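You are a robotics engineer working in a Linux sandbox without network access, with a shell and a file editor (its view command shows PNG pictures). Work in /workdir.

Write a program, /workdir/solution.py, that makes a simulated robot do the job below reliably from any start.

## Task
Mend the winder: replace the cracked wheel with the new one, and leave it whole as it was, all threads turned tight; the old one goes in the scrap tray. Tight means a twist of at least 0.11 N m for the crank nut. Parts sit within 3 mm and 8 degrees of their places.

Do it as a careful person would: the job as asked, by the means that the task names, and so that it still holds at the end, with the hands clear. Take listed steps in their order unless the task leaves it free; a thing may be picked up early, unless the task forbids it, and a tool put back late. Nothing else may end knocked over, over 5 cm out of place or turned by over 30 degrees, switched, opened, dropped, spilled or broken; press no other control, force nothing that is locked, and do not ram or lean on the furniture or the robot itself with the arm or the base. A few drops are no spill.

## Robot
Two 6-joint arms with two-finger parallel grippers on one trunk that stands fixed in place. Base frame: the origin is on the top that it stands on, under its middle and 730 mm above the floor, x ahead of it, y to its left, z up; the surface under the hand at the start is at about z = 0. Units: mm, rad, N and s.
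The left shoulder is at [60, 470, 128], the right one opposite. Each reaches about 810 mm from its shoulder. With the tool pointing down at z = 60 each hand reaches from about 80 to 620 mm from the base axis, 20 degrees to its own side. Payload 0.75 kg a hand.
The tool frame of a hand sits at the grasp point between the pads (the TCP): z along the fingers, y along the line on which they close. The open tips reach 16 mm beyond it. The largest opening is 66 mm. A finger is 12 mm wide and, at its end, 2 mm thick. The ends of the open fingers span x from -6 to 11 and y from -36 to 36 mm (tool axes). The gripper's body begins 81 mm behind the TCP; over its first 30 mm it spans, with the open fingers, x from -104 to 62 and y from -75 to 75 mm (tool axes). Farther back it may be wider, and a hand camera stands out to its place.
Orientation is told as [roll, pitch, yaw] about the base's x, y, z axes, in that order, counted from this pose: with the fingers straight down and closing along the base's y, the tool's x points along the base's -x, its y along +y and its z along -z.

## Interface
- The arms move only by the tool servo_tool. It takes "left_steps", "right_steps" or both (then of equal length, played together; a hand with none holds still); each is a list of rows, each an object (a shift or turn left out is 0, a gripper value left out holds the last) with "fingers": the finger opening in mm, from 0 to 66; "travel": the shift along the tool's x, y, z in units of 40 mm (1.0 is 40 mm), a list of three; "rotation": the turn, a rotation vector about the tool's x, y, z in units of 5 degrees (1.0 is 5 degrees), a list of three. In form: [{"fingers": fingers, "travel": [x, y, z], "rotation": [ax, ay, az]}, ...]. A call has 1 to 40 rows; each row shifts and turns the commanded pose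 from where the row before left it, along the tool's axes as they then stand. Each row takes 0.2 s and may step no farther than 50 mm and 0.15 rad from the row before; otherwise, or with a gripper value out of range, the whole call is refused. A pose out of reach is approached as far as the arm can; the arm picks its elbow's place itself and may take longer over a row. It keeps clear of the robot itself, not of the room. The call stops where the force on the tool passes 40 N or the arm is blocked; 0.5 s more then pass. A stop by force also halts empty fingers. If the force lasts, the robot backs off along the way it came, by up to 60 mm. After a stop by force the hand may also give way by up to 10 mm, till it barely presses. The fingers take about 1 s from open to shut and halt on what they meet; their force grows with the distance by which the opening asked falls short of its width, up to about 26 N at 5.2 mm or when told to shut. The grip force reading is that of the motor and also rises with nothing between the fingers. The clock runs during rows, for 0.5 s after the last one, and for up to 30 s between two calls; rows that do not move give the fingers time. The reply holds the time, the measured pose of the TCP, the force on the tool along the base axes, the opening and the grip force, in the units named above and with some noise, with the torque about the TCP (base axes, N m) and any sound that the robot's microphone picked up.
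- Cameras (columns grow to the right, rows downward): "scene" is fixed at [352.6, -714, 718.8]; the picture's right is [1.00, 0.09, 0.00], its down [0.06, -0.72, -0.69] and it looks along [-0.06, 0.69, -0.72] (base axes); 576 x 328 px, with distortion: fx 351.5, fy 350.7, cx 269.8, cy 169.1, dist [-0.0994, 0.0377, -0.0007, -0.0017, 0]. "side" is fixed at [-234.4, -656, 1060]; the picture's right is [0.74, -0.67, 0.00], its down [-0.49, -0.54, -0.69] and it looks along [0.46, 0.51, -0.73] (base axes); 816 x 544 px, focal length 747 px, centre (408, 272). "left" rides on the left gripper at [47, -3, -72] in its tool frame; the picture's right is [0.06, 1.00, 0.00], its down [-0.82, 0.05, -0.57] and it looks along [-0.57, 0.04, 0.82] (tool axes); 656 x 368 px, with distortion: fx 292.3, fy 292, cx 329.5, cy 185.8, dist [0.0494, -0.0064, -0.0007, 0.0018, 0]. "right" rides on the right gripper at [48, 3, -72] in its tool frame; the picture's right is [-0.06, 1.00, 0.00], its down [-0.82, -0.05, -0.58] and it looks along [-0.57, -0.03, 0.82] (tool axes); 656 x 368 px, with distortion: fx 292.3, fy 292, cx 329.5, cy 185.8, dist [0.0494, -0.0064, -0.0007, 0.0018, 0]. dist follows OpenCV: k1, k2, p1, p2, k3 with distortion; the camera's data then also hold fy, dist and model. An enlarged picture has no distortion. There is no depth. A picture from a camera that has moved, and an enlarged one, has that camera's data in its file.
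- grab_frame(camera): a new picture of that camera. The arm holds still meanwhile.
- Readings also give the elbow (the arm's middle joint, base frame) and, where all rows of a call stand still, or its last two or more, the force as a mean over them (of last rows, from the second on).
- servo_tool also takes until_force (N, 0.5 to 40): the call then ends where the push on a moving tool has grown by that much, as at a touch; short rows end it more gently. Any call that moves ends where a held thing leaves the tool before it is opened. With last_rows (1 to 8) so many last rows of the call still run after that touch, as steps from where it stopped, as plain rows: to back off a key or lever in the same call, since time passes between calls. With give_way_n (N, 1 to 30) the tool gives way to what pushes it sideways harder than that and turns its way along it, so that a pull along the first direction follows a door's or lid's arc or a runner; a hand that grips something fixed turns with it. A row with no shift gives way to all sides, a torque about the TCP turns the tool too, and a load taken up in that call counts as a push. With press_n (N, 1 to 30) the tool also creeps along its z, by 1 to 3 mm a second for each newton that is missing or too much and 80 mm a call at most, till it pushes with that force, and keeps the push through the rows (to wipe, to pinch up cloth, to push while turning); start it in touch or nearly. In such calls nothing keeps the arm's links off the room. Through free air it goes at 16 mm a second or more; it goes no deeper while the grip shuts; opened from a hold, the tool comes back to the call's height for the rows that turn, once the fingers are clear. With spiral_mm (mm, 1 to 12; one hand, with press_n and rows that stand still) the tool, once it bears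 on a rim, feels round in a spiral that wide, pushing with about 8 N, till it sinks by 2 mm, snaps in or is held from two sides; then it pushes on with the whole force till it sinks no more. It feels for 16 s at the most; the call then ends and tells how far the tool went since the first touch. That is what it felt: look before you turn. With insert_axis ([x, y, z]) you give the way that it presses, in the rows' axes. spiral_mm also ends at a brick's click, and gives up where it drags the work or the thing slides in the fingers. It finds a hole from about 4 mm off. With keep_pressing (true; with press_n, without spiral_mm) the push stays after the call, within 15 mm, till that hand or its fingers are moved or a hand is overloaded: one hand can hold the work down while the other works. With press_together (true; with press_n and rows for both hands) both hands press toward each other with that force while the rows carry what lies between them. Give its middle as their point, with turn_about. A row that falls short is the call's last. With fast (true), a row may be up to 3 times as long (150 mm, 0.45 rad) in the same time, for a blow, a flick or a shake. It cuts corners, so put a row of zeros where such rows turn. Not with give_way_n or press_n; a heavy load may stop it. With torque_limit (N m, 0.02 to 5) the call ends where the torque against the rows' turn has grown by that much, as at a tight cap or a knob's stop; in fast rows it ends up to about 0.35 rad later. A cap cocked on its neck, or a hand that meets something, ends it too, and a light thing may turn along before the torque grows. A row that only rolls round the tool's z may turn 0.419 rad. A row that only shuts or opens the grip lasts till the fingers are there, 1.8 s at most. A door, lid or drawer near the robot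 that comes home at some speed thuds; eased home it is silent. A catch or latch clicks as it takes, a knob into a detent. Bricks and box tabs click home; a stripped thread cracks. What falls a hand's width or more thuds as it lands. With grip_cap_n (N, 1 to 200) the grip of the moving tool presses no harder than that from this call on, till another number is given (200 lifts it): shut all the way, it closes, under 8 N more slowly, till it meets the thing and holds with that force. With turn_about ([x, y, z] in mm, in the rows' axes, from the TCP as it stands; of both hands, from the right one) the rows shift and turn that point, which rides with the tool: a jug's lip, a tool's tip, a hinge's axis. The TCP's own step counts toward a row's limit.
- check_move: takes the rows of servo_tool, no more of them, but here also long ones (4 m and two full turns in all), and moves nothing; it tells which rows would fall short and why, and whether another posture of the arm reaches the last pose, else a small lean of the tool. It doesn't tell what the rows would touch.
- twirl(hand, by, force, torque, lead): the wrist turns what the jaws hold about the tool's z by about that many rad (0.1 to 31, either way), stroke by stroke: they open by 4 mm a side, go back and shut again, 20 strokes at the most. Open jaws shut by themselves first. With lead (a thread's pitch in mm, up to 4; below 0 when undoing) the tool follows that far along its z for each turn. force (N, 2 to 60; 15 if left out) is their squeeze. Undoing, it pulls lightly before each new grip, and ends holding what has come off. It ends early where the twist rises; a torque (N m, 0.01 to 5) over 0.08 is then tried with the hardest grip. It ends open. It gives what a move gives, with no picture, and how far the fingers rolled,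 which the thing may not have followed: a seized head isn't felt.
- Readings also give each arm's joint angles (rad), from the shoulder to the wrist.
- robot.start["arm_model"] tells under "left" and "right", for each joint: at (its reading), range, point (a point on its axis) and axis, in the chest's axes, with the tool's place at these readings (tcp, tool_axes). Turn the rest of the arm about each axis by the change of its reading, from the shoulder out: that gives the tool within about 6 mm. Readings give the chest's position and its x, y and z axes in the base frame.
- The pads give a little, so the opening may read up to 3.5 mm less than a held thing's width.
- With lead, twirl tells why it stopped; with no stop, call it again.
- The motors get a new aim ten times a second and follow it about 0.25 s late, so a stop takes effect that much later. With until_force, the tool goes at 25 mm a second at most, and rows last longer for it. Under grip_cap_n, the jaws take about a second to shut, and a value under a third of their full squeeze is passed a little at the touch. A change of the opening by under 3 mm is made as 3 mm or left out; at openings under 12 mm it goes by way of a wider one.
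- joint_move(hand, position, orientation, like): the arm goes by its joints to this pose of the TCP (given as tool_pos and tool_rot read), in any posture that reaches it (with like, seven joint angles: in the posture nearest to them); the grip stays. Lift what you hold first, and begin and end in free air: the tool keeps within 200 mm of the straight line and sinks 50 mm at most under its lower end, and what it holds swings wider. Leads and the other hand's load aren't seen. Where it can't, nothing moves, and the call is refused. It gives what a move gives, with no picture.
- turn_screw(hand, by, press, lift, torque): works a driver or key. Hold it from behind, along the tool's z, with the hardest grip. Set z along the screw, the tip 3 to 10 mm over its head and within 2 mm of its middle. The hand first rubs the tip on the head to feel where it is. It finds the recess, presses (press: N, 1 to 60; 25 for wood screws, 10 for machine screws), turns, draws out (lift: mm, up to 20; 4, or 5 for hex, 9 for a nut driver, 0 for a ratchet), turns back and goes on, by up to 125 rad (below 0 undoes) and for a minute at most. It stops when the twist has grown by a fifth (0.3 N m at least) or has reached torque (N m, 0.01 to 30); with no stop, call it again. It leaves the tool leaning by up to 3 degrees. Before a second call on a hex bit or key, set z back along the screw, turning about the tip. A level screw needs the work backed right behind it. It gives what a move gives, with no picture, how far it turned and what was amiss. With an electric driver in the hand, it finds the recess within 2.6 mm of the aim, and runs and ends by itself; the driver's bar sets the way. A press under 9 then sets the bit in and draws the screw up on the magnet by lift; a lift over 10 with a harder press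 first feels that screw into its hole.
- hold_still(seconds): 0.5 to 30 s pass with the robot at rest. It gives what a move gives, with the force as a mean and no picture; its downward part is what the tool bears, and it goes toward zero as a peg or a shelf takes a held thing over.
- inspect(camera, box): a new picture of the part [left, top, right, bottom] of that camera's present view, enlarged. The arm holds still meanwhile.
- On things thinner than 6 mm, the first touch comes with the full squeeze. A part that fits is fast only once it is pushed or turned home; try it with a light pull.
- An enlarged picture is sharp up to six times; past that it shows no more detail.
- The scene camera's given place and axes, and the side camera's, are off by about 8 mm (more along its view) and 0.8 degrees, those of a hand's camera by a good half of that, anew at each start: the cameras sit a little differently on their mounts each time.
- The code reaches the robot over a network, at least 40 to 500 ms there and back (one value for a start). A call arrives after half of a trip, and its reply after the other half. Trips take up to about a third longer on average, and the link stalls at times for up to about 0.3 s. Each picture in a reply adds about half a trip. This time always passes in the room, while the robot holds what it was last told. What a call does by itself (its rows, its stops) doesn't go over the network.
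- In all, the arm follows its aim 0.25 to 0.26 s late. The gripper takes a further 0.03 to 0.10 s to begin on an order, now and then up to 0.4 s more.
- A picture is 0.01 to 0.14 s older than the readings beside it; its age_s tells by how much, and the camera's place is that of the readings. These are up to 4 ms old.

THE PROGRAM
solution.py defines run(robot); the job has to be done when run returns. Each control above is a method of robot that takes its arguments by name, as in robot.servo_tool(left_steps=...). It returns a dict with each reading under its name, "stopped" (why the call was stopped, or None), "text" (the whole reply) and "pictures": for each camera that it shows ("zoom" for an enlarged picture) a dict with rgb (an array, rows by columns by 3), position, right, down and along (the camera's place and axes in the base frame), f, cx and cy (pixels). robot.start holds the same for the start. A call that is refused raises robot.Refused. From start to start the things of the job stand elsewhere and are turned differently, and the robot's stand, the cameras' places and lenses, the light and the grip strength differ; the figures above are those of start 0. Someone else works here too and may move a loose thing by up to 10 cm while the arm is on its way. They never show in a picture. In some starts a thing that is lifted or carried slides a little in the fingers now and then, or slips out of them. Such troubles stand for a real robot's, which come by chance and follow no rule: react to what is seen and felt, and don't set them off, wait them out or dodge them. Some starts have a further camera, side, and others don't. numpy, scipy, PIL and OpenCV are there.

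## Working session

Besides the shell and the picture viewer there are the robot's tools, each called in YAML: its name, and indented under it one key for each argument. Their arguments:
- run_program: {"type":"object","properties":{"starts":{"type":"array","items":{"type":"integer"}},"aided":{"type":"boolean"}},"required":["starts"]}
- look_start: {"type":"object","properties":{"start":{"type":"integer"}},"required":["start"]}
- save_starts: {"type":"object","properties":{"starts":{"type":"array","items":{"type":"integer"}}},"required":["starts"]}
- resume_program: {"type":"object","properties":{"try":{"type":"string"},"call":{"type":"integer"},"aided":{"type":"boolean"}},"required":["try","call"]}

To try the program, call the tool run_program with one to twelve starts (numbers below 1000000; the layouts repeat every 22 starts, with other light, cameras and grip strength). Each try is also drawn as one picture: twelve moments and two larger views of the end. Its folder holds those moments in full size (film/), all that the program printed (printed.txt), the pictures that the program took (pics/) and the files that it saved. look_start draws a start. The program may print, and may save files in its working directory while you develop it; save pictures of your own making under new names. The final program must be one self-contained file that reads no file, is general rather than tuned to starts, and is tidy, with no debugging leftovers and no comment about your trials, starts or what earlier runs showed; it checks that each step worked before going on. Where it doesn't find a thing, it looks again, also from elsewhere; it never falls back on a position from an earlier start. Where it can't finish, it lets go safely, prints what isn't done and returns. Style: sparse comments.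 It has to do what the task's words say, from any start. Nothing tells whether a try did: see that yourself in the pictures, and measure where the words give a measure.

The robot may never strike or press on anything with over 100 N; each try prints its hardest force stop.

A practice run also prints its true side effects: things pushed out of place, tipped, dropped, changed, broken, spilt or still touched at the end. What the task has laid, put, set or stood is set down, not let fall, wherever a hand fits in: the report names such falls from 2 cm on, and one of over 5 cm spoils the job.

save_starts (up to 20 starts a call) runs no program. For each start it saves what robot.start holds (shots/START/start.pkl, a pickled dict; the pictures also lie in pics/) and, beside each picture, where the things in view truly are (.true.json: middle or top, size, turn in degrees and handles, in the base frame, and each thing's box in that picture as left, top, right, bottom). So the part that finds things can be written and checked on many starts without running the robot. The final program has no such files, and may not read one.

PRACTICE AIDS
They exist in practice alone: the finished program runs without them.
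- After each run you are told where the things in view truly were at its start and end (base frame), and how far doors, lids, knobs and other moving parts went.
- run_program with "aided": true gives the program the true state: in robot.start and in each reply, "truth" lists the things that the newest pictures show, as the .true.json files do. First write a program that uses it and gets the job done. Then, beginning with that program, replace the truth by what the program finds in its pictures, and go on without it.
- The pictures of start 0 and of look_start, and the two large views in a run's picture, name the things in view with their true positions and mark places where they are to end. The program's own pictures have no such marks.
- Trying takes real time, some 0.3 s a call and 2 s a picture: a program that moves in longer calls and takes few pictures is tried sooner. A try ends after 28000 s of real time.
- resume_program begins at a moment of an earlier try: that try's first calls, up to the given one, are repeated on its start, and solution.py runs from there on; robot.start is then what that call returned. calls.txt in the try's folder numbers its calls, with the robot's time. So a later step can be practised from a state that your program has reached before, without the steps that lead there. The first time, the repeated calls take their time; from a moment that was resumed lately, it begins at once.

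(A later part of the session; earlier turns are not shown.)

run_program:
  starts: [132,137]
  aided: true

```text
start 132: the program ran to its end; ended at 674 s after 383 calls; force stops 0; side effects: none; picture: runs/037_start132/film.png
truly, at the start (base frame, mm): new wheel middle [375.0, 227.0, 27.0], turned 173.0 degrees; crank middle [372.0, 12.0, 84.0], turned 90.0 degrees; crank nut middle [372.0, -10.0, 76.0], turned -90.0 degrees; cracked wheel middle [372.0, -10.0, 49.0], turned -90.0 degrees; scrap tray top [372.0, -310.0, 12.0], turned -90.0 degrees; winder base middle [372.0, -60.0, 87.0], turned -90.0 degrees; parts board middle [372.0, -60.0, 4.0], turned -90.0 degrees; scrap tray middle [372.0, -310.0, 23.0], turned -90.0 degrees; winder leaflet middle [632.0, -41.0, 133.0], turned -89.0 degrees
truly, at the end (base frame, mm): new wheel middle [375.0, 227.0, 27.0], turned 173.0 degrees; crank middle [223.0, 127.0, 26.0], turned -94.0 degrees; crank nut middle [253.0, -2.0, 11.0], turned 39.0 degrees; cracked wheel middle [370.0, -12.0, 49.0], turned -89.0 degrees; scrap tray top [372.0, -310.0, 12.0], turned -90.0 degrees; scrap tray middle [372.0, -310.0, 23.0], turned -90.0 degrees; winder base middle [370.0, -62.0, 87.0], turned -89.0 degrees; parts board middle [372.0, -60.0, 4.0], turned -90.0 degrees; thread reel middle [277.0, -640.0, 21.0], turned -90.0 degrees; winder leaflet middle [632.0, -41.0, 133.0], turned -89.0 degrees
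[118] DROPPED 0 nut {'centre': [223.0, -18.0, 7.0], 'yaw': 110.0, 'tilt': 0}
[136] RETRIEVED nut 0 [ 230.1 -149.6    0. ] yaw -7.9 tip [0. 0.] {'centre': [225.0, -148.0, 7.0], 'yaw': 116.0, 'tilt': 0}
[148] DROPPED 1 crank {'centre': [286.0, 69.0, 34.0], 'yaw': -99.0, 'tilt': 0}
[167] RETRIEVED crank 0 [231.1 149.3   0. ] yaw 171.9 tip [0. 0.] {'centre': [222.0, 127.0, 26.0], 'yaw': -98.0, 'tilt': 0}
[179] DROPPED 2 nut {'centre': [268.0, -95.0, 15.0], 'yaw': -77.0, 'tilt': 180}
[234] RETRIEVED nut 0 [ 234.7 -180.1    0. ] yaw -153.9 tip [0. 0.] {'centre': [230.0, -180.0, 7.0], 'yaw': -41.0, 'tilt': 0}
[247] DROPPED 3 crank {'centre': [210.0, 24.0, 26.0], 'yaw': -33.0, 'tilt': 0}
[268] RETRIEVED crank 0 [229.9 149.6   0. ] yaw 176.7 tip [0. 0.] {'centre': [223.0, 127.0, 26.0], 'yaw': -94.0, 'tilt': 0}
[282] DROPPED 4 nut {'centre': [253.0, -2.0, 11.0], 'yaw': 39.0, 'tilt': 32}
[315] TROUBLE the nut was not found
[348] TROUBLE the nut was not found
[381] TROUBLE the nut was not found
[383] LOST nut 0 [257.4  -0.8   0. ] yaw -84.2 tip [0. 0.] {'centre': [253.0, -2.0, 11.0], 'yaw': 39.0, 'tilt': 32}

start 137: the program ran to its end; ended at 374 s after 199 calls; force stops 0; side effects: none; picture: runs/037_start137/film.png
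truly, at the start (base frame, mm): new wheel middle [301.0, 231.0, 27.0], turned -156.0 degrees; crank middle [322.0, 62.0, 84.0], turned 90.0 degrees; crank nut middle [322.0, 40.0, 76.0], turned -90.0 degrees; cracked wheel middle [322.0, 40.0, 49.0], turned -90.0 degrees; scrap tray top [322.0, -260.0, 12.0], turned -90.0 degrees; winder base middle [322.0, -10.0, 87.0], turned -90.0 degrees; parts board middle [322.0, -10.0, 4.0], turned -90.0 degrees; scrap tray middle [322.0, -260.0, 23.0], turned -90.0 degrees; winder leaflet middle [555.0, 5.0, 133.0], turned -90.0 degrees
truly, at the end (base frame, mm): new wheel middle [301.0, 231.0, 27.0], turned -156.0 degrees; crank middle [186.0, 185.0, 38.0], turned -111.0 degrees; crank nut middle [402.0, 404.0, 7.0], turned 22.0 degrees; cracked wheel middle [322.0, 40.0, 49.0], turned -89.0 degrees; scrap tray top [322.0, -260.0, 12.0], turned -90.0 degrees; scrap tray middle [322.0, -260.0, 23.0], turned -90.0 degrees; parts board middle [322.0, -10.0, 4.0], turned -90.0 degrees; winder base middle [322.0, -10.0, 87.0], turned -90.0 degrees; thread reel middle [227.0, -590.0, 21.0], turned -90.0 degrees; winder leaflet middle [555.0, 5.0, 133.0], turned -90.0 degrees
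[80] TROUBLE the crank slipped out of the fingers
[111] DROPPED 0 nut {'centre': [221.0, 146.0, 20.0], 'yaw': -89.0, 'tilt': 90}
[150] RETRIEVED nut 0 [410.8 404.8   0. ] yaw 178.6 tip [0. 0.] {'centre': [402.0, 404.0, 7.0], 'yaw': 22.0, 'tilt': 0}
[159] SETUP TROUBLE the crank slipped out of the fingers
[162] DROPPED 1 crank {'centre': [184.0, 186.0, 38.0], 'yaw': -112.0, 'tilt': 93}
[172] TROUBLE the fingers missed the crank
[184] TROUBLE the fingers missed the crank
[196] TROUBLE the fingers missed the crank
[199] LOST crank 3 [197.1 189.7  -0.3] yaw -22.1 tip [0.1 0.1] {'centre': [186.0, 185.0, 38.0], 'yaw': -111.0, 'tilt': 93}
```

```bash
cd /workdir && ls runs | tail -4 && sed -n '/DROPPED 2/,/RETRIEVED/p' runs/037_start132/log.txt | cut -c1-230; echo; sed -n '/DROPPED 4/,$p' runs/037_start132/log.txt | cut -c1-260 | head -70
```

```text
035_start131
036_start0
037_start132
037_start137
DROPPED 2 nut {'centre': [268.0, -95.0, 15.0], 'yaw': -77.0, 'tilt': 180}
[181 311s] sighting [(0.54, 0, '[272.7 -96.3   8.4] yaw 38.4 tip [-0.   0.5]'), (0.57, 1, '[ 271.6 -102.     9.6] yaw -22.7 tip [ 1.1 21.1]'), (0.57, 2, '[273.2 -96.6   8.4] yaw 55.9 tip [0.4 0.9]')]
[182 311s]    guess 0 [272.7 -96.3   8.4] yaw 38.4 tip [-0.   0.5] 75 0.78
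[182 311s]    guess 1 [ 271.6 -102.     9.6] yaw -22.7 tip [ 1.1 21.1] 56 0.37
[182 311s]    guess 2 [273.2 -96.6   8.4] yaw 55.9 tip [0.4 0.9] 96 0.85
[182 311s]    guess 2 [272.7 -96.3   8.4] yaw -141.6 tip [-0.   0.5] 94 0.84
[182 311s]    guess 1 [ 271.6 -102.     9.6] yaw 157.3 tip [ 1.1 21.1] 49 0.35
[182 311s]    guess 0 [273.2 -96.6   8.4] yaw -124.1 tip [0.4 0.9] 77 0.8
[182 311s] see nut: n 96 share 0.85 d [-0.6  0.4 -0.3] [ 0.4  0.5 -0. ] sd [0.4 0.3 0.9] [1.3 1.4 5.8]
[182 311s]     nut [272.6 -96.8   8.1] yaw 55.9 tip [1.1 1.1] | tool [280.8 -96.8 176.1] yaw 90.1 tip [ 0.5 -0.3]
[182 311s] roughness [77. 84.] [-0.17  0.12 -0.98]
[185 322s]    guess 2 [272.6 -96.8   8.1] yaw 55.9 tip [1.1 1.1] 102 0.92
[185 322s]    guess 0 [272.6 -96.8   8.1] yaw -124.1 tip [1.1 1.1] 64 0.67
[185 322s] see nut: n 102 share 0.92 d [ 0.6  0.  -2.2] [-0.1 -1.2 -0. ] sd [0.1 0.3 0.3] [0.4 0.4 5.8]
[185 322s]     nut [272.9 -96.4   6.2] yaw 55.9 tip [0.3 0.2] | tool [262.7 -85.3  74.7] yaw -48.9 tip [-16.2  18.2]
[185 322s] roughness [85. 77.] [ 0.18 -0.6  -0.78]
[186 324s] settled in 1 [-0.3 -0.8  0.6] [-5.  1.  2.]
[187 326s] settled in 1 [0.5 0.2 0.6] [-5. -1.  8.]
[187 326s] pick [ 0.4  -0.5   0.47  0.    0.    0.01]
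[191 342s] see held nut: n 72 share 0.72 d [0.3 0.5 0. ] [-0.5  0.3  0. ] sd [0.2 0.6 0.3] [0.5 0.4 1.7]
[191 342s]     grip [-0.   0.8 19. ] yaw -105.5 tip [ 6.3 23.4]
[192 344s] settled in 1 [-0.7 -0.8 -1.8] [-3.  5. -6.]
[193 346s] set down [ 109.7 -129.7   -0.8] yaw -108.8 tip [-0.2 -0.3] -1.5 -0.8 2.5
[198 353s]    guess 2 [ 109.7 -129.7    0. ] yaw -108.8 tip [0. 0.] 99 0.97
[198 353s]    guess 0 [ 109.7 -129.7    0. ] yaw 71.2 tip [0. 0.] 31 0.32
[198 353s] see nut: n 99 share 0.97 d [ 0.6  0.5 -0.9] [-0.2 -0.3 -0.1] sd [0.1 0.4 0.2] [0.2 0.2 5.8]
[198 353s]     nut [ 110.3 -129.9   -0.2] yaw -108.8 tip [0.1 0. ] | tool [ 137.5 -146.3   56.1] yaw 146.3 tip [ 37.  -24.8]
[198 353s] roughness [164.  84.] [ 0.24 -0.86 -0.46]
[199 355s] settled in 1 [-0.2 -0.7  0.8] [ 5.  2. -4.]
[200 356s] settled in 1 [0.6 0.2 0.8] [ 2. -1. -5.]
[200 356s] pick [ 0.41  0.44  0.76 -0.01  0.   -0.  ]
[204 377s] settled in 1 [-1.7  0.4  0.7] [7. 4. 2.]
[205 378s] set down [ 211.3 -379.8   16.2] yaw 26.1 tip [0.  0.1] 16.0 16.2 1.0
[206 380s] set down [ 210.9 -379.7   13. ] yaw 26.1 tip [-0.1  0. ] 12.5 13.0 1.3
[207 381s] set down [ 210.4 -379.7    9.3] yaw 26.3 tip [-0. -0.] 9.0 9.3 0.5
[208 382s] set down [ 211.3 -379.8    6.6] yaw 26.3 tip [-0.2  0. ] 5.5 6.6 1.1
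[209 383s] set down [ 210.9 -379.8    2.6] yaw 26.4 tip [-0.1 -0. ] 2.0 2.6 0.6
[210 384s] set down [ 211.1 -379.6    1.9] yaw 26.3 tip [-0.2  0. ] -1.5 1.9 1.3
[211 386s] set down [ 210.9 -379.6    1.8] yaw 26.3 tip [-0.1 -0.1] -5.0 1.8 0.6
[212 387s] set down [ 211.  -379.5    1.7] yaw 26.3 tip [-0.1 -0.1] -8.5 1.7 0.2
[217 396s]    guess 1 [ 211.  -379.5    0. ] yaw 26.3 tip [0. 0.] 83 0.75
[217 396s]    guess 1 [ 211.  -379.5    0. ] yaw -153.7 tip [0. 0.] 66 0.61
[217 396s] see nut: n 82 share 0.75 d [ 0.6  4.1 -0.5] [ 0.  -0.1 -0.2] sd [0.1 0.2 0.2] [0.3 0.6 0.5]
[217 396s]     nut [ 209.9 -376.5   -0.2] yaw 26.1 tip [-0.  0.] | tool [ 195.4 -356.8   68.8] yaw -62.4 tip [-19.6  40.2]
[217 396s] roughness [25.  3.] [-0.01 -0.52  0.86]
[220 401s] settled in 3 [ 0.8  0.9 -1.5] [  3. -11.  -7.]
[221 403s] settled in 1 [ 0.2  0.3 -0.3] [-4. -6. -8.]
[221 403s] pick [-0.39 -0.38 -0.07 -0.    0.01 -0.01]
[226 422s] settled in 2 [-0.2  0.6  1.5] [5. 2. 5.]
[227 423s] set down [ 235.3 -180.4   14.8] yaw -154.0 tip [-0.1  0.4] 16.0 14.8 1.2
[228 424s] set down [ 235.2 -180.3   11.8] yaw -153.9 tip [-0.1 -0.2] 12.5 11.8 0.5
[229 425s] set down [ 235.1 -179.5    8.2] yaw -154.0 tip [-0.1 -0.2] 9.0 8.2 -0.9
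[230 426s] set down [ 234.9 -179.9    4.4] yaw -153.8 tip [-0.  0.] 5.5 4.4 0.3
[231 427s] set down [ 234.7 -180.1    0.3] yaw -153.9 tip [ 0.1 -0. ] 2.0 0.3 0.4
RETRIEVED nut 0 [ 234.7 -180.1    0. ] yaw -153.9 tip [0. 0.] {'centre': [230.0, -180.0, 7.0], 'yaw': -41.0, 'tilt': 0}

DROPPED 4 nut {'centre': [253.0, -2.0, 11.0], 'yaw': 39.0, 'tilt': 32}
[285 508s] sighting [(0.52, 0, '[258.1  -1.9   0. ] yaw -66.6 tip [0. 0.]'), (0.56, 1, '[256.   -7.9   0. ] yaw -17.3 tip [0. 0.]'), (0.57, 2, '[256.8  -2.    0. ] yaw -91.5 tip [ 0. -0.]')]
[286 508s]    guess 0 [258.1  -1.9   0. ] yaw -66.6 tip [0. 0.] 38 0.4
[286 508s]    guess 1 [256.   -7.9   0. ] yaw -17.3 tip [0. 0.] 54 0.36
[286 508s]    guess 2 [256.8  -2.    0. ] yaw -91.5 tip [ 0. -0.] 56 0.52
[286 508s]    guess 2 [258.1  -1.9   0. ] yaw 113.4 tip [0. 0.] 56 0.52
[286 508s]    guess 1 [256.   -7.9   0. ] yaw 162.7 tip [0. 0.] 66 0.44
[286 508s]    guess 0 [256.8  -2.    0. ] yaw 88.5 tip [0. 0.] 46 0.48
[286 508s] see nut: n 56 share 0.51 d [ 0.6 -0.9 -0.2] [ 0. -0.  0.] sd [0.3 0.1 1.1] [0.4 0.4 5.8]
[290 516s] sighting [(0.48, 0, '[257.  -4.   0.] yaw -79.9 tip [0. 0.]'), (0.53, 1, '[255.9  -4.8   0. ] yaw -38.8 tip [0. 0.]'), (0.52, 2, '[257.2  -0.4   0. ] yaw -86.2 tip [0. 0.]')]
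[291 516s]    guess 0 [257.  -4.   0.] yaw -79.9 tip [0. 0.] 43 0.45
[291 516s]    guess 1 [255.9  -4.8   0. ] yaw -38.8 tip [0. 0.] 56 0.39
[291 516s]    guess 2 [257.2  -0.4   0. ] yaw -86.2 tip [0. 0.] 50 0.42
[291 516s]    guess 2 [257.  -4.   0.] yaw 100.1 tip [0. 0.] 52 0.43
[291 516s]    guess 1 [255.9  -4.8   0. ] yaw 141.2 tip [0. 0.] 63 0.41
[291 516s]    guess 0 [257.2  -0.4   0. ] yaw 93.8 tip [0. 0.] 42 0.44
[291 516s] see nut: n 53 share 0.45 d [-1.9 -0.3 -0.1] [-0.  0. -0.] sd [1.  0.2 1.5] [0.4 0.4 5.8]
[293 520s] sighting [(0.58, 0, '[257.4  -0.9   0. ] yaw -105.1 tip [ 0. -0.]'), (0.64, 1, '[250.8   0.4   0. ] yaw -104.1 tip [ 0. -0.]'), (0.6, 2, '[257.6  -0.7   0. ] yaw -108.1 tip [ 0. -0.]')]
[294 520s]    guess 0 [257.4  -0.9   0. ] yaw -105.1 tip [ 0. -0.] 58 0.6
[294 520s]    guess 1 [250.8   0.4   0. ] yaw -104.1 tip [ 0. -0.] 47 0.35
[294 520s]    guess 2 [257.6  -0.7   0. ] yaw -108.1 tip [ 0. -0.] 51 0.51
[294 520s]    guess 2 [257.4  -0.9   0. ] yaw 74.9 tip [0. 0.] 50 0.5
[294 520s]    guess 1 [250.8   0.4   0. ] yaw 75.9 tip [0. 0.] 68 0.41
[294 520s]    guess 0 [257.6  -0.7   0. ] yaw 71.9 tip [0. 0.] 55 0.57
[294 520s] see nut: n 57 share 0.59 d [ 1.9 -2.  -0.1] [ 0. -0.  0.] sd [0.5 0.4 1.3] [0.4 0.4 5.8]
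[296 526s] sighting [(0.48, 0, '[255.8  -1.5   0. ] yaw 79.9 tip [0. 0.]'), (0.53, 1, '[259.  -5.   0.] yaw 37.6 tip [0. 0.]'), (0.5, 2, '[255.3  -1.4   0. ] yaw 68.3 tip [0. 0.]')]
[297 526s]    guess 0 [255.8  -1.5   0. ] yaw 79.9 tip [0. 0.] 36 0.38
[297 526s]    guess 1 [259.  -5.   0.] yaw 37.6 tip [0. 0.] 62 0.42
[297 526s]    guess 2 [255.3  -1.4   0. ] yaw 68.3 tip [0. 0.] 47 0.44
[297 526s]    guess 2 [255.8  -1.5   0. ] yaw -100.1 tip [0. 0.] 47 0.43
[297 526s]    guess 1 [259.  -5.   0.] yaw -142.4 tip [0. 0.] 54 0.36
[297 526s]    guess 0 [255.3  -1.4   0. ] yaw -111.7 tip [0. 0.] 38 0.4
[297 526s] see nut: n 64 share 0.43 d [0.2 1.4 1.4] [ 0.1 -0.1  2.5] sd [0.1 0.5 1.2] [0.4 0.5 0.7]
[299 531s] sighting [(0.55, 0, '[255.   -2.7   0. ] yaw -113.0 tip [ 0. -0.]'), (0.6, 1, '[253.6  -5.4   0. ] yaw -52.0 tip [0. 0.]'), (0.59, 2, '[257.6  -1.7   0. ] yaw -99.2 tip [ 0. -0.]')]
[300 531s]    guess 0 [255.   -2.7   0. ] yaw -113.0 tip [ 0. -0.] 53 0.55
[300 531s]    guess 1 [253.6  -5.4   0. ] yaw -52.0 tip [0. 0.] 46 0.32
[300 531s]    guess 2 [257.6  -1.7   0. ] yaw -99.2 tip [ 0. -0.] 49 0.49
[300 531s]    guess 2 [255.   -2.7   0. ] yaw 67.0 tip [0. 0.] 51 0.51
[300 531s]    guess 1 [253.6  -5.4   0. ] yaw 128.0 tip [0. 0.] 59 0.37
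[300 531s]    guess 0 [257.6  -1.7   0. ] yaw 80.8 tip [0. 0.] 55 0.57
[300 531s] see nut: n 57 share 0.59 d [-0.5  2.9 -0.3] [0.  0.  0.1] sd [0.5 0.2 1.3] [0.4 0.4 5.8]
[302 536s] sighting [(0.46, 0, '[254.4  -2.    0. ] yaw 102.7 tip [0. 0.]'), (0.54, 1, '[258.4  -4.2   0. ] yaw 29.7 tip [0. 0.]'), (0.46, 2, '[255.7  -1.2   0. ] yaw 107.7 tip [0. 0.]')]
[303 536s]    guess 0 [254.4  -2.    0. ] yaw 102.7 tip [0. 0.] 35 0.36
[303 536s]    guess 1 [258.4  -4.2   0. ] yaw 29.7 tip [0. 0.] 59 0.41
[303 536s]    guess 2 [255.7  -1.2   0. ] yaw 107.7 tip [0. 0.] 48 0.42
[303 536s]    guess 2 [254.4  -2.    0. ] yaw -77.3 tip [0. 0.] 42 0.37
[303 536s]    guess 1 [258.4  -4.2   0. ] yaw -150.3 tip [0. 0.] 53 0.35
[303 536s]    guess 0 [255.7  -1.2   0. ] yaw -72.3 tip [0. 0.] 45 0.47
[303 536s] see nut: n 48 share 0.50 d [5.3 2.  1.7] [ 0.2  0.1 -0.1] sd [0.5 0.4 1.1] [0.5 0.4 5.8]
[305 542s] sighting [(0.52, 0, '[258.3  -0.8   0. ] yaw -90.5 tip [ 0. -0.]'), (0.54, 1, '[256.4  -4.8   0. ] yaw -59.0 tip [0. 0.]'), (0.54, 2, '[258.    1.4   0. ] yaw -82.5 tip [0. 0.]')]
[306 542s]    guess 0 [258.3  -0.8   0. ] yaw -90.5 tip [ 0. -0.] 47 0.49
[306 542s]    guess 1 [256.4  -4.8   0. ] yaw -59.0 tip [0. 0.] 70 0.46
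[306 542s]    guess 2 [258.    1.4   0. ] yaw -82.5 tip [0. 0.] 52 0.43
[306 542s]    guess 2 [258.3  -0.8   0. ] yaw 89.5 tip [0. 0.] 52 0.47
[306 542s]    guess 1 [256.4  -4.8   0. ] yaw 121.0 tip [0. 0.] 65 0.43
[306 542s]    guess 0 [258.    1.4   0. ] yaw 97.5 tip [0. 0.] 50 0.52
[306 542s] see nut: n 49 share 0.51 d [-8.1  3.4 -0.9] [ 0.   0.1 -0. ] sd [1.5 0.6 1.7] [0.4 0.4 5.8]
[306 542s] sighting [(0.46, 0, '[258.1  -0.4   0. ] yaw -100.1 tip [ 0. -0.]'), (0.49, 1, '[256.2  -4.6   0. ] yaw -55.6 tip [0. 0.]'), (0.49, 2, '[258.1   1.6   0. ] yaw -97.1 tip [ 0. -0.]')]
[307 542s]    guess 0 [258.1  -0.4   0. ] yaw -100.1 tip [ 0. -0.] 50 0.52
[307 542s]    guess 1 [256.2  -4.6   0. ] yaw -55.6 tip [0. 0.] 72 0.52
[307 542s]    guess 2 [258.1   1.6   0. ] yaw -97.1 tip [ 0. -0.] 55 0.48
[307 542s]    guess 2 [258.1  -0.4   0. ] yaw 79.9 tip [0. 0.] 56 0.46
[307 542s]    guess 1 [256.2  -4.6   0. ] yaw 124.4 tip [0. 0.] 63 0.44
[307 542s]    guess 0 [258.1   1.6   0. ] yaw 82.9 tip [0. 0.] 45 0.47
[307 542s] see nut: n 48 share 0.50 d [ 7.1 -1.  -0.4] [-0.  -0.1 -0. ] sd [1.6 0.2 1.7] [0.4 0.4 5.8]
[309 549s] sighting [(0.41, 0, '[255.5  -1.    0. ] yaw 95.0 tip [0. 0.]'), (0.41, 1, '[258.1  -5.2   0. ] yaw -8.6 tip [0. 0.]'), (0.37, 2, '[254.9  -0.4   0. ] yaw 77.5 tip [0. 0.]')]
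[310 549s]    guess 0 [255.5  -1.    0. ] yaw 95.0 tip [0. 0.] 51 0.53
[310 549s]    guess 1 [258.1  -5.2   0. ] yaw -8.6 tip [0. 0.] 75 0.47
[310 549s]    guess 2 [254.9  -0.4   0. ] yaw 77.5 tip [0. 0.] 65 0.55
[310 549s]    guess 2 [255.5  -1.    0. ] yaw -85.0 tip [0. 0.] 61 0.54
```

```bash
cd /workdir && sed -n '/DROPPED 0/,$p' runs/037_start137/log.txt | cut -c1-230 | head -120; ls runs/037_start137/ov | tail -30
```

```text
DROPPED 0 nut {'centre': [221.0, 146.0, 20.0], 'yaw': -89.0, 'tilt': 90}
[114 211s] sighting [(0.3, 1, '[229.6 145.3   7.8] yaw 79.1 tip [ 0.8 -3.6]')]
[115 211s]    guess 1 [229.6 145.3   7.8] yaw 79.1 tip [ 0.8 -3.6] 112 0.93
[115 211s]    guess 1 [229.6 145.3   7.8] yaw -100.9 tip [ 0.8 -3.6] 73 0.69
[115 211s] see nut: n 111 share 0.92 d [ 1.5 -0.6  0.4] [-0.4  0.1 11.3] sd [1.  0.2 0.7] [0.4 4.6 0.2]
[115 211s]     nut [230.4 146.6   8.3] yaw 90.0 tip [ 0.3 -3.5] | tool [244.3 146.3 177.6] yaw -90.4 tip [-0.2  0.2]
[118 219s]    guess 1 [230.4 146.6   8.3] yaw 90.0 tip [ 0.3 -3.5] 132 0.88
[118 219s]    guess 1 [230.4 146.6   8.3] yaw -90.0 tip [ 0.3 -3.5] 78 0.55
[118 219s] see nut: n 131 share 0.87 d [-0.1  0.1 -0.8] [-0.2 -0.  -0. ] sd [1.  0.1 0.3] [0.2 4.5 0.2]
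[118 219s]     nut [230.3 146.5   7.6] yaw 90.0 tip [ 0.2 -3.5] | tool [227.4 142.5  84.3] yaw -179.9 tip [ 0.1 -3.6]
[119 221s] settled in 1 [0.  0.4 0.5] [ 1. -0.  2.]
[120 223s] settled in 1 [ 0.   0.6 -0.6] [1. 1. 0.]
[120 223s] pick [-0.05  0.51 -0.63 -0.    0.    0.  ]
[125 244s] see held nut: n 102 share 0.89 d [-0.2  0.4 -1.6] [ 1.5 -0.1 -0.3] sd [0.5 0.1 0.1] [0.2 2.2 0.2]
[125 244s]     grip [ 0.2  5.  27.3] yaw 90.1 tip [-0.   1.5]
[126 246s] settled in 1 [0.9 0.4 1.9] [-3. -6.  1.]
[127 247s] set down [409.3 405.5  -0.2] yaw -0.4 tip [-0.  -0.1] -1.5 -0.2 8.6
[132 259s]    guess 1 [409.3 405.5   0. ] yaw -0.4 tip [0. 0.] 83 0.66
[132 259s]    guess 1 [409.3 405.5   0. ] yaw 179.6 tip [0. 0.] 71 0.55
[132 259s] see nut: n 82 share 0.66 d [1.7 0.5 1. ] [-0.1 -0.1 -1. ] sd [0.2 0.2 0.1] [0.3 0.8 0.6]
[132 259s]     nut [410.1 406.    0.2] yaw -1.3 tip [0. 0.] | tool [407.7 437.1  61.3] yaw -90.4 tip [ 0.2 44.5]
[132 259s] roughness [8. 2.] [-0.06 -0.43  0.9 ]
[136 265s] settled in 4 [ 0.1  1.5 -0.3] [ 4. -5.  8.]
[137 266s] settled in 1 [-0.8 -0.3  0.3] [ 1.  1. -2.]
[137 266s] pick [ 0.44  0.81 -0.06 -0.   -0.   -0.  ]
[141 288s] settled in 1 [-0.  -0.6 -0.3] [-3.  3. -2.]
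[142 289s] set down [409.7 405.4  14.3] yaw 178.7 tip [ 0.1 -0.1] 16.0 14.3 1.2
[143 290s] set down [409.8 405.   11.3] yaw 178.7 tip [0.2 0. ] 12.5 11.3 1.3
[144 291s] set down [410.1 405.3   8.8] yaw 178.5 tip [0. 0.] 9.0 8.8 1.3
[145 292s] set down [409.7 405.1   4.7] yaw 178.5 tip [0. 0.] 5.5 4.7 0.8
[146 294s] set down [410.2 405.2   1.1] yaw 178.7 tip [ 0.1 -0.1] 2.0 1.1 0.8
[147 295s] set down [410.8 404.8   1.2] yaw 178.6 tip [-0.2  0.3] -1.5 1.2 8.5
RETRIEVED nut 0 [410.8 404.8   0. ] yaw 178.6 tip [0. 0.] {'centre': [402.0, 404.0, 7.0], 'yaw': 22.0, 'tilt': 0}
[153 303s] see crank: n 100 share 0.84 d [ 0.   3.7 -0.1] [-0.   0.1  0. ] sd [0.1 0.1 0.4] [0.3 0.3 0.1]
[153 303s]     crank [157.5 209.9   0. ] yaw -32.7 tip [0. 0.] | tool [159.5 212.6  69. ] yaw 57.7 tip [-0.1  0.1]
[154 305s] settled in 1 [1.1 0.  0.5] [-3.  0. -5.]
[156 308s] settled in 2 [ 0.2 -0.6  0.2] [-3.  2.  4.]
[156 308s] pick [-0.32  0.45  0.22 -0.   -0.    0.  ]
   [159] servo_tool > stopped in row 8 (left hand): the held thing left the tool; the commanded pose is now the measured one stopped in row 8 (left hand): the held thing left the tool; the commanded pose is now the measured one
SETUP TROUBLE the crank slipped out of the fingers
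DROPPED 1 crank {'centre': [184.0, 186.0, 38.0], 'yaw': -112.0, 'tilt': 93}
[165 323s] sighting [(0.4, 3, '[194.8 182.7   0. ] yaw -17.0 tip [0. 0.]')]
[166 323s] see crank: n 81 share 0.82 d [-0.7  8.6 -1.8] [-0.  -0.1 -5.7] sd [0.1 0.2 0.6] [0.2 0.1 0.2]
[166 323s]     crank [196.2 190.5  -0.8] yaw -22.4 tip [-0.   0.1] | tool [217.3 170.6 179. ] yaw -89.9 tip [-0.2  0.3]
[169 329s] see crank: n 117 share 0.98 d [-0.4 -1.   1.1] [-0.2 -0.  -0.1] sd [0.1 0.2 0.2] [0.2 0.1 0.2]
[169 329s]     crank [195.6 190.3  -0.3] yaw -22.5 tip [0.  0.1] | tool [194.2 185.8  71.9] yaw -112.4 tip [-0.1 -0.2]
[170 331s] settled in 1 [-0.6  0.9  0. ] [-3.  1. -2.]
[171 333s] settled in 1 [-0.6  0.6  0.1] [-3.  1. -1.]
[171 333s] pick [-0.4   0.77  0.12  0.    0.   -0.  ]
TROUBLE the fingers missed the crank
[177 342s] sighting [(0.56, 3, '[197.8 187.2   0. ] yaw -23.2 tip [0. 0.]')]
[178 342s] see crank: n 71 share 0.99 d [-3.2  2.5 -1.2] [0.  0.2 0.2] sd [0.2 0.4 0.8] [0.2 0.2 0.3]
[178 342s]     crank [196.4 190.2  -0.4] yaw -23.0 tip [0.1 0. ] | tool [196.4 225.5 176.3] yaw -90.1 tip [-0.3  0.5]
[181 347s] see crank: n 116 share 0.97 d [ 0.6 -0.5  0.4] [-0.2 -0.1  0.5] sd [0.1 0.2 0.2] [0.2 0.1 0.2]
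[181 347s]     crank [196.5 189.9  -0.4] yaw -22.5 tip [0.  0.1] | tool [195.  186.5  71.3] yaw -113.1 tip [-0.   0.1]
[182 349s] settled in 1 [-0.   0.5  0.3] [ 3.  0. -6.]
[183 351s] settled in 1 [-0.2  0.4  0.4] [-4. -3. -3.]
[183 351s] pick [-0.29  0.35  0.4   0.    0.   -0.  ]
TROUBLE the fingers missed the crank
[189 359s] sighting [(0.57, 3, '[198.7 186.2   0. ] yaw -24.8 tip [0. 0.]')]
[190 359s] see crank: n 71 share 0.99 d [-3.7  2.9 -0.7] [0.  0.1 2.3] sd [0.2 0.4 0.8] [0.2 0.2 0.3]
[190 359s]     crank [196.9 189.9  -0.2] yaw -22.5 tip [0.1 0. ] | tool [196.9 225.3 175.1] yaw -90.2 tip [-0.  0.]
[193 365s] see crank: n 116 share 0.97 d [ 0.5 -0.4  0.2] [-0.1 -0.   0.5] sd [0.1 0.2 0.2] [0.2 0.1 0.2]
[193 365s]     crank [197.1 189.7  -0.3] yaw -22.1 tip [0.1 0.1] | tool [195.1 185.8  71.2] yaw -112.4 tip [ 0.1 -0.1]
[194 367s] settled in 1 [-0.2  1.1  0.1] [-0.  1.  1.]
[195 368s] settled in 1 [0.2 0.4 0.8] [-0.  1.  1.]
[195 368s] pick [-0.41 -0.06  0.78 -0.    0.    0.  ]
TROUBLE the fingers missed the crank
LOST crank 3 [197.1 189.7  -0.3] yaw -22.1 tip [0.1 0.1] {'centre': [186.0, 185.0, 38.0], 'yaw': -111.0, 'tilt': 93}
[199 374s] cpu 38
008_winder.jpg
010_winder.jpg
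013_winder.jpg
020_nut.jpg
024_nut.jpg
028_nut.jpg
033_nut.jpg
038_nut.jpg
045_nut.jpg
049_nut.jpg
055_nut.jpg
063_held_nut.jpg
070_winder.jpg
071_crank.jpg
074_crank.jpg
086_crank.jpg
089_crank.jpg
095_held_crank.jpg
102_nut.jpg
115_nut.jpg
118_nut.jpg
125_held_nut.jpg
132_nut.jpg
153_crank.jpg
166_crank.jpg
169_crank.jpg
178_crank.jpg
181_crank.jpg
190_crank.jpg
193_crank.jpg
```

```bash
cd /workdir && wc -l src/*.py && cat src/a_geo.py src/b_models.py
```

```text
  102 src/a_geo.py
  217 src/b_models.py
  349 src/c_vision.py
  305 src/d_arm.py
  173 src/e_world.py
  392 src/f_work.py
  451 src/g_job.py
 1989 total
"""Replace the cracked wheel of the ball winder.

Every part is located by laying a 3-D model on the edges in a hand camera's picture.
Looks at the winder also calibrate the arms. Units: mm and rad; a pose is a 4 x 4 matrix.
"""
from collections import Counter
from dataclasses import dataclass
from itertools import accumulate

import cv2
import numpy as np
from scipy.optimize import linprog
from scipy.spatial.distance import cdist
from scipy.spatial.transform import Rotation


class Trouble(Exception):
    """A step did not work."""


# ---------------------------------------------------------------- geometry

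EYE = np.eye(4)
DOWN = np.diag([-1.0, 1.0, -1.0])
QUARTER = np.pi / 2


def turn(vector):
    return cv2.Rodrigues(np.asarray(vector, float))[0]


def axis_angle(R):
    return Rotation.from_matrix(R).as_rotvec()


def pose(p=(0, 0, 0), R=EYE[:3, :3]):
    T = np.eye(4)
    T[:3, :3], T[:3, 3] = R, p
    return T


def flat(x=0, y=0, z=0, yaw=0):
    return pose((x, y, z), turn([0, 0, yaw]))


def inv(T):
    return pose(-T[:3, :3].T @ T[:3, 3], T[:3, :3].T)


def apply(T, points):
    return np.asarray(points, float) @ T[:3, :3].T + T[:3, 3]


def twist(d):
    return pose(d[:3], turn(d[3:]))


def between(A, B):
    D = inv(A) @ B
    return np.r_[D[:3, 3], axis_angle(D[:3, :3])]


def raised(T, height):
    return flat(z=height) @ T


def heading(T):
    return np.arctan2(T[1, 0] - T[0, 1], T[0, 0] + T[1, 1])


def tilt(T):
    return np.arccos(np.clip(abs(T[2, 2]), 0, 1))


def wrap(angle, period=2 * np.pi):
    return (angle + period / 2) % period - period / 2


def spread(xy, z, tip, yaw):
    return np.diag(np.square([xy, xy, z, tip, tip, yaw]))


def grid(*lines):
    return np.stack(np.meshgrid(*lines), -1).reshape(-1, len(lines))


def cheapest(options, costs):
    """The option whose costs add up to the least; `costs` yields them one by one."""
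    best, least = None, np.inf
    for option in options:
        for total in accumulate(costs(option)):
            if total >= least:
                break
        else:
            best, least = option, total
    return best


def unit(v):
    return v / (np.linalg.norm(v, axis=-1, keepdims=True) + 1e-12)


# ---------------------------------------------------------------- models of the things

# A tone is log(R/G), log(B/G) and the log of the brightness relative to the table.
PALETTE = {
    "table": (0, 0, 0), "board": (-0.4, 0, -0.8), "plate": (0.4, -0.3, -0.7),
    "red": (0.9, -0.08, -0.8), "yellow": (0.14, -0.48, -0.2), "wood": (0.18, -0.33, -0.15),
    "brass": (0.25, -0.95, -0.4), "dark": (0, 0, -1.3), "white": (0, 0, 0.1),
    "drum": (0.04, -0.08, -0.2), "blue": (-0.35, 0.35, -0.8),
}
COLOUR = {name: i for i, name in enumerate(PALETTE)}
TONES = np.array(list(PALETTE.values()), np.float32)
FAR, NEAR = -1, 1
BOARD_TOP, TRAY_FLOOR, HANDLE = 8, 12, 49.5
WHEEL_SEAT, CRANK_SEAT, BOSS_TOP, NUT_SEAT, THREAD_END, STUD_TOP = 30, 58, 68, 69, 75, 80


def ring(radius, count, x=0, y=0):
    angle = (np.arange(count) + 0.5) * 2 * np.pi / count
    outward = np.c_[np.cos(angle), np.sin(angle)]
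    return outward * radius + [x, y], outward


def rectangle(half_width, y0, y1, counts, margin):
    corners = np.array([[-half_width, y0], [half_width, y0], [half_width, y1], [-half_width, y1]], float)
    points, outward = [], []
    for i in range(4):
        a, b = corners[i], corners[(i + 1) % 4]
        t = unit(b - a)
        points.append(np.linspace(a + margin * t, b - margin * t, counts[i % 2]))
        outward.append(np.tile([t[1], -t[0]], (counts[i % 2], 1)))
    return np.vstack(points), np.vstack(outward)


def edge_rows(points, outward, tangent, inside, outside=None, side=0, weight=1.0):
    rows = np.zeros((len(points), 13))
    rows[:, :3], rows[:, 3:6], rows[:, 6:9] = points, outward, tangent
    rows[:, 9:] = COLOUR[inside], COLOUR.get(outside, -1), side, weight
    return rows


class Model:
    """Solids that tell what hides what, and the edges that are sought in pictures."""

    def __init__(self):
        self.solids, self.lines, self.rods = [], [], []

    def box(self, low, high, colour, at=EYE, is_round=False):
        low, high = np.array(low, float), np.array(high, float)
        self.solids.append((at @ pose((low + high) / 2), (high - low) / 2, is_round, COLOUR[colour]))

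    def cylinder(self, radius, z0, z1, colour, at=EYE):
        self.box([-radius, -radius, z0], [radius, radius, z1], colour, at, True)

    def outline(self, shape, z, inside, outside=None, side=0, weight=1.0, at=EYE):
        points, outward = shape
        outward = np.c_[outward, np.zeros(len(points))] @ at[:3, :3].T
        points = apply(at, np.c_[points, np.full(len(points), z)])
        self.lines.append(edge_rows(points, outward, np.cross(at[:3, 2], outward), inside, outside, side, weight))

    def rod(self, r0, r1, z0, z1, colour, count, at=EYE):
        self.rods.append((r0, r1, z0, z1, colour, count, at))

    def corners(self):
        return np.vstack([apply(at, grid([-1, 1], [-1, 1], [-1, 1]) * half) for at, half, _, _ in self.solids])

    def moved(self, T):
        m, R = Model(), T[:3, :3].T
        m.solids = [(T @ at, *rest) for at, *rest in self.solids]
        m.rods = [(*rest, T @ at) for *rest, at in self.rods]
        m.lines = [np.c_[apply(T, r[:, :3]), r[:, 3:6] @ R, r[:, 6:9] @ R, r[:, 9:]] for r in self.lines]
        return m

    def gaps(self, points):
        gaps = []
        for at, half, is_round, _ in self.solids:
            p = np.abs(apply(inv(at), points))
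            if is_round:
                p = np.c_[np.hypot(p[:, 0], p[:, 1]), np.zeros(len(p)), p[:, 2]]
            gaps.append(np.linalg.norm(np.maximum(p - half, 0), axis=1))
        return np.array(gaps)

    def distance(self, points):
        return self.gaps(points).min(0)

    def skin(self, count=260):
        """Points spread evenly over the surface, with their normals and colours."""
        corners = self.corners()
        points = np.random.default_rng(0).uniform(corners.min(0) - 1, corners.max(0) + 1, (20000, 3))
        points = points[abs(self.distance(points) - 0.5) < 0.45][:count]
        normals = unit(np.array([self.distance(points + d) - self.distance(points - d) for d in np.eye(3) / 50]).T)
        return points - normals / 2, normals, np.array([solid[3] for solid in self.solids])[self.gaps(points).argmin(0)]

    def edges(self, eye):
        rows = list(self.lines)
        for r0, r1, z0, z1, colour, count, at in self.rods:
            x, y, z = apply(inv(at), eye)
            cosine = (r0 + (r1 - r0) * (z - z0) / (z1 - z0)) / (np.hypot(x, y) + 1e-9)
            for sign in (1, -1):
                angle = np.arctan2(y, x) + sign * np.arccos(np.clip(cosine, -1, 1))
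                out = np.array([np.cos(angle), np.sin(angle), 0])
                a, b = apply(at, [out * r0 + [0, 0, z0], out * r1 + [0, 0, z1]])
                rows.append(edge_rows(np.linspace(a, b, count), at[:3, :3] @ out, unit(b - a), colour,
                                      weight=float(abs(cosine) < 0.7)))
        return np.vstack(rows)


def board_model():
    """The parts board, and the space that the leaflet behind it may take up."""
    m = Model()
    m.box([-110, -440, 0], [110, 340, 8], "board")
    m.box([0, -300, 0], [3, 215, 330], "white", pose((130, 0, 0), turn([0, 0.63, 0])))
    return m


def winder_model(wheel=None):
    """The origin is on the table under the axle; the spindle stands toward -y."""
    m = Model()
    m.box([-65, -175, 12], [65, 75, 25], "plate")
    plate = rectangle(65, -175, 75, (26, 50), 4)
    m.outline(plate, 25, "plate", side=FAR)
    m.outline(plate, 13.8, "plate", side=NEAR, weight=0.3)
    for x in (-53.1, 53.1):
        for y in (-163, 63.1):
            m.outline(ring(3.85, 12, x, y), 27.2, "white", "plate")
    drum = pose((0, -91.6, 0))
    m.cylinder(36, 26, 44.4, "drum", drum)
    m.cylinder(15, 44, 76, "drum", drum)
    m.outline(ring(36, 60), 44.4, "drum", side=FAR, at=drum)
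    spindle = pose((0, -101.9, 81.2), turn([0.52, 0, 0]))
    m.cylinder(41.8, -3, 1, "red", spindle)
    m.cylinder(19, 0, 89, "red", spindle)
    m.outline(ring(41.8, 60), -1, "red", at=spindle)
    m.rod(20.7, 17.05, 11, 84, "red", 14, spindle)
    m.cylinder(3.5, 26, STUD_TOP, "drum")
    m.cylinder(5, 26, 150, "drum", pose((38, -157, 0)))
    if wheel:
        wheel_model(wheel, m, flat(z=WHEEL_SEAT))
    else:
        m.cylinder(16, 26, WHEEL_SEAT, "white")
        m.outline(ring(16, 48), WHEEL_SEAT, "white", "plate", side=FAR)
        m.outline(ring(16, 48), WHEEL_SEAT, "white", "plate", side=NEAR, weight=0.3)
        m.outline(ring(2.1, 16), STUD_TOP, "white", "plate")
    return m


def wheel_model(colour, m=None, at=EYE):
    m = m or Model()
    m.cylinder(55, 0.5, 10.5, "dark", at)
    m.cylinder(51.1, 0, 12, colour, at)
    m.cylinder(20, 12, 28, colour, at)
    m.box([-9, -9, 28], [9, 9, 38], colour, at)
    m.outline(ring(51.1, 96), 12, colour, "dark", at=at)
    m.outline(ring(55, 64), 10.2, "dark", side=FAR, weight=0.3, at=at)
    if at is EYE:
        m.outline(ring(4.2, 24), 38, colour, colour)
    return m


def crank_model():
    """The origin is under the middle of the square hole; the handle stands toward +y."""
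    m = Model()
    for x0, y0, x1, y1 in ((-16, -17, 16, -9.5), (-16, 9.5, 16, 60), (-16, -10, -9.5, 10), (9.5, -10, 16, 10)):
        m.box([x0, y0, 0], [x1, y1, 10], "wood")
    points, outward = rectangle(9.5, -9.5, 9.5, (10, 10), 1.5)
    for shape in (rectangle(16, -17, 60, (14, 30), 2), (points, -outward)):
        m.outline(shape, 9.7, "wood", side=FAR)
        m.outline(shape, 0.3, "wood", side=NEAR)
    handle = pose((0, HANDLE, 0))
    m.cylinder(8.6, 10, 52, "plate", handle)
    m.rod(8.6, 8.6, 18, 42, "plate", 10, handle)
    return m


def nut_model(top=True, underside=False):
    """The underside has a collar."""
    m = Model()
    m.cylinder(12.3, 3, 14, "brass")
    m.cylinder(8.5, 0, 3, "brass")
    rings = [(12.05, 64, 14, 1), (4, 32, 14, 1)] * top + [(12.05, 64, 3, 1), (8.9, 24, 0, 0.2), (4, 32, 0, 1)] * underside
    for radius, count, z, weight in rings:
        m.outline(ring(radius, count), z, "brass", "brass", weight=weight)
    if top and underside:
        m.rod(12.8, 12.8, 5, 12, "brass", 6)
    return m


def tray_model():
    m = Model()
    m.box([-79, -79, 0], [79, 79, TRAY_FLOOR - BOARD_TOP], "blue")
    for side in range(4):
        m.box([76, -79, 0], [79, 79, 29], "blue", flat(yaw=side * QUARTER))
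    return m


def finger_model(gap):
    m = Model()
    for sign in (1, -1):
        for a, b, outward, count in (((6.5, 0, 16), (-0.2, 0, 16), (0, -1, 0), 10),
                                     ((8.47, 2.28, 14.2), (13.85, 15.29, -14), (1, 0, 0), 20),
                                     ((-2.32, 0.15, 14.2), (-12.38, 2.89, -14), (0, -1, 0), 20)):
            a, b = (np.add([a, b], [0, gap / 2, 0])) * [1, sign, 1]
            m.lines.append(edge_rows(np.linspace(a, b, count), np.multiply(outward, [1, sign, 1]),
                                     unit(b - a), "dark", "table"))
    return m


FINGER_OUTLINE = np.array([(8.1, 0, 16), (8.1, 1.5, 16), (14.8, 17.6, -19), (15.5, 110, -19),
                           (-40, 110, -60), (-29, 7, -60), (-1.7, 0, 16)])


def hand_points(gap):
    finger = np.array([(-2, 1, 15), (7, 1, 15), (-8, 2, 0), (11, 9, 0), (-14, 3, -19), (15, 18, -19),
                       (-28, 8, -55), (20, 35, -55)]) + [0, gap / 2, 0]
    body = grid(np.linspace(-104, 62, 9), np.linspace(-75, 75, 8), [-81, -111])
    return np.vstack([finger, finger * [1, -1, 1], body, grid([40, 68], [-22, 0, 22], [-62])])
```

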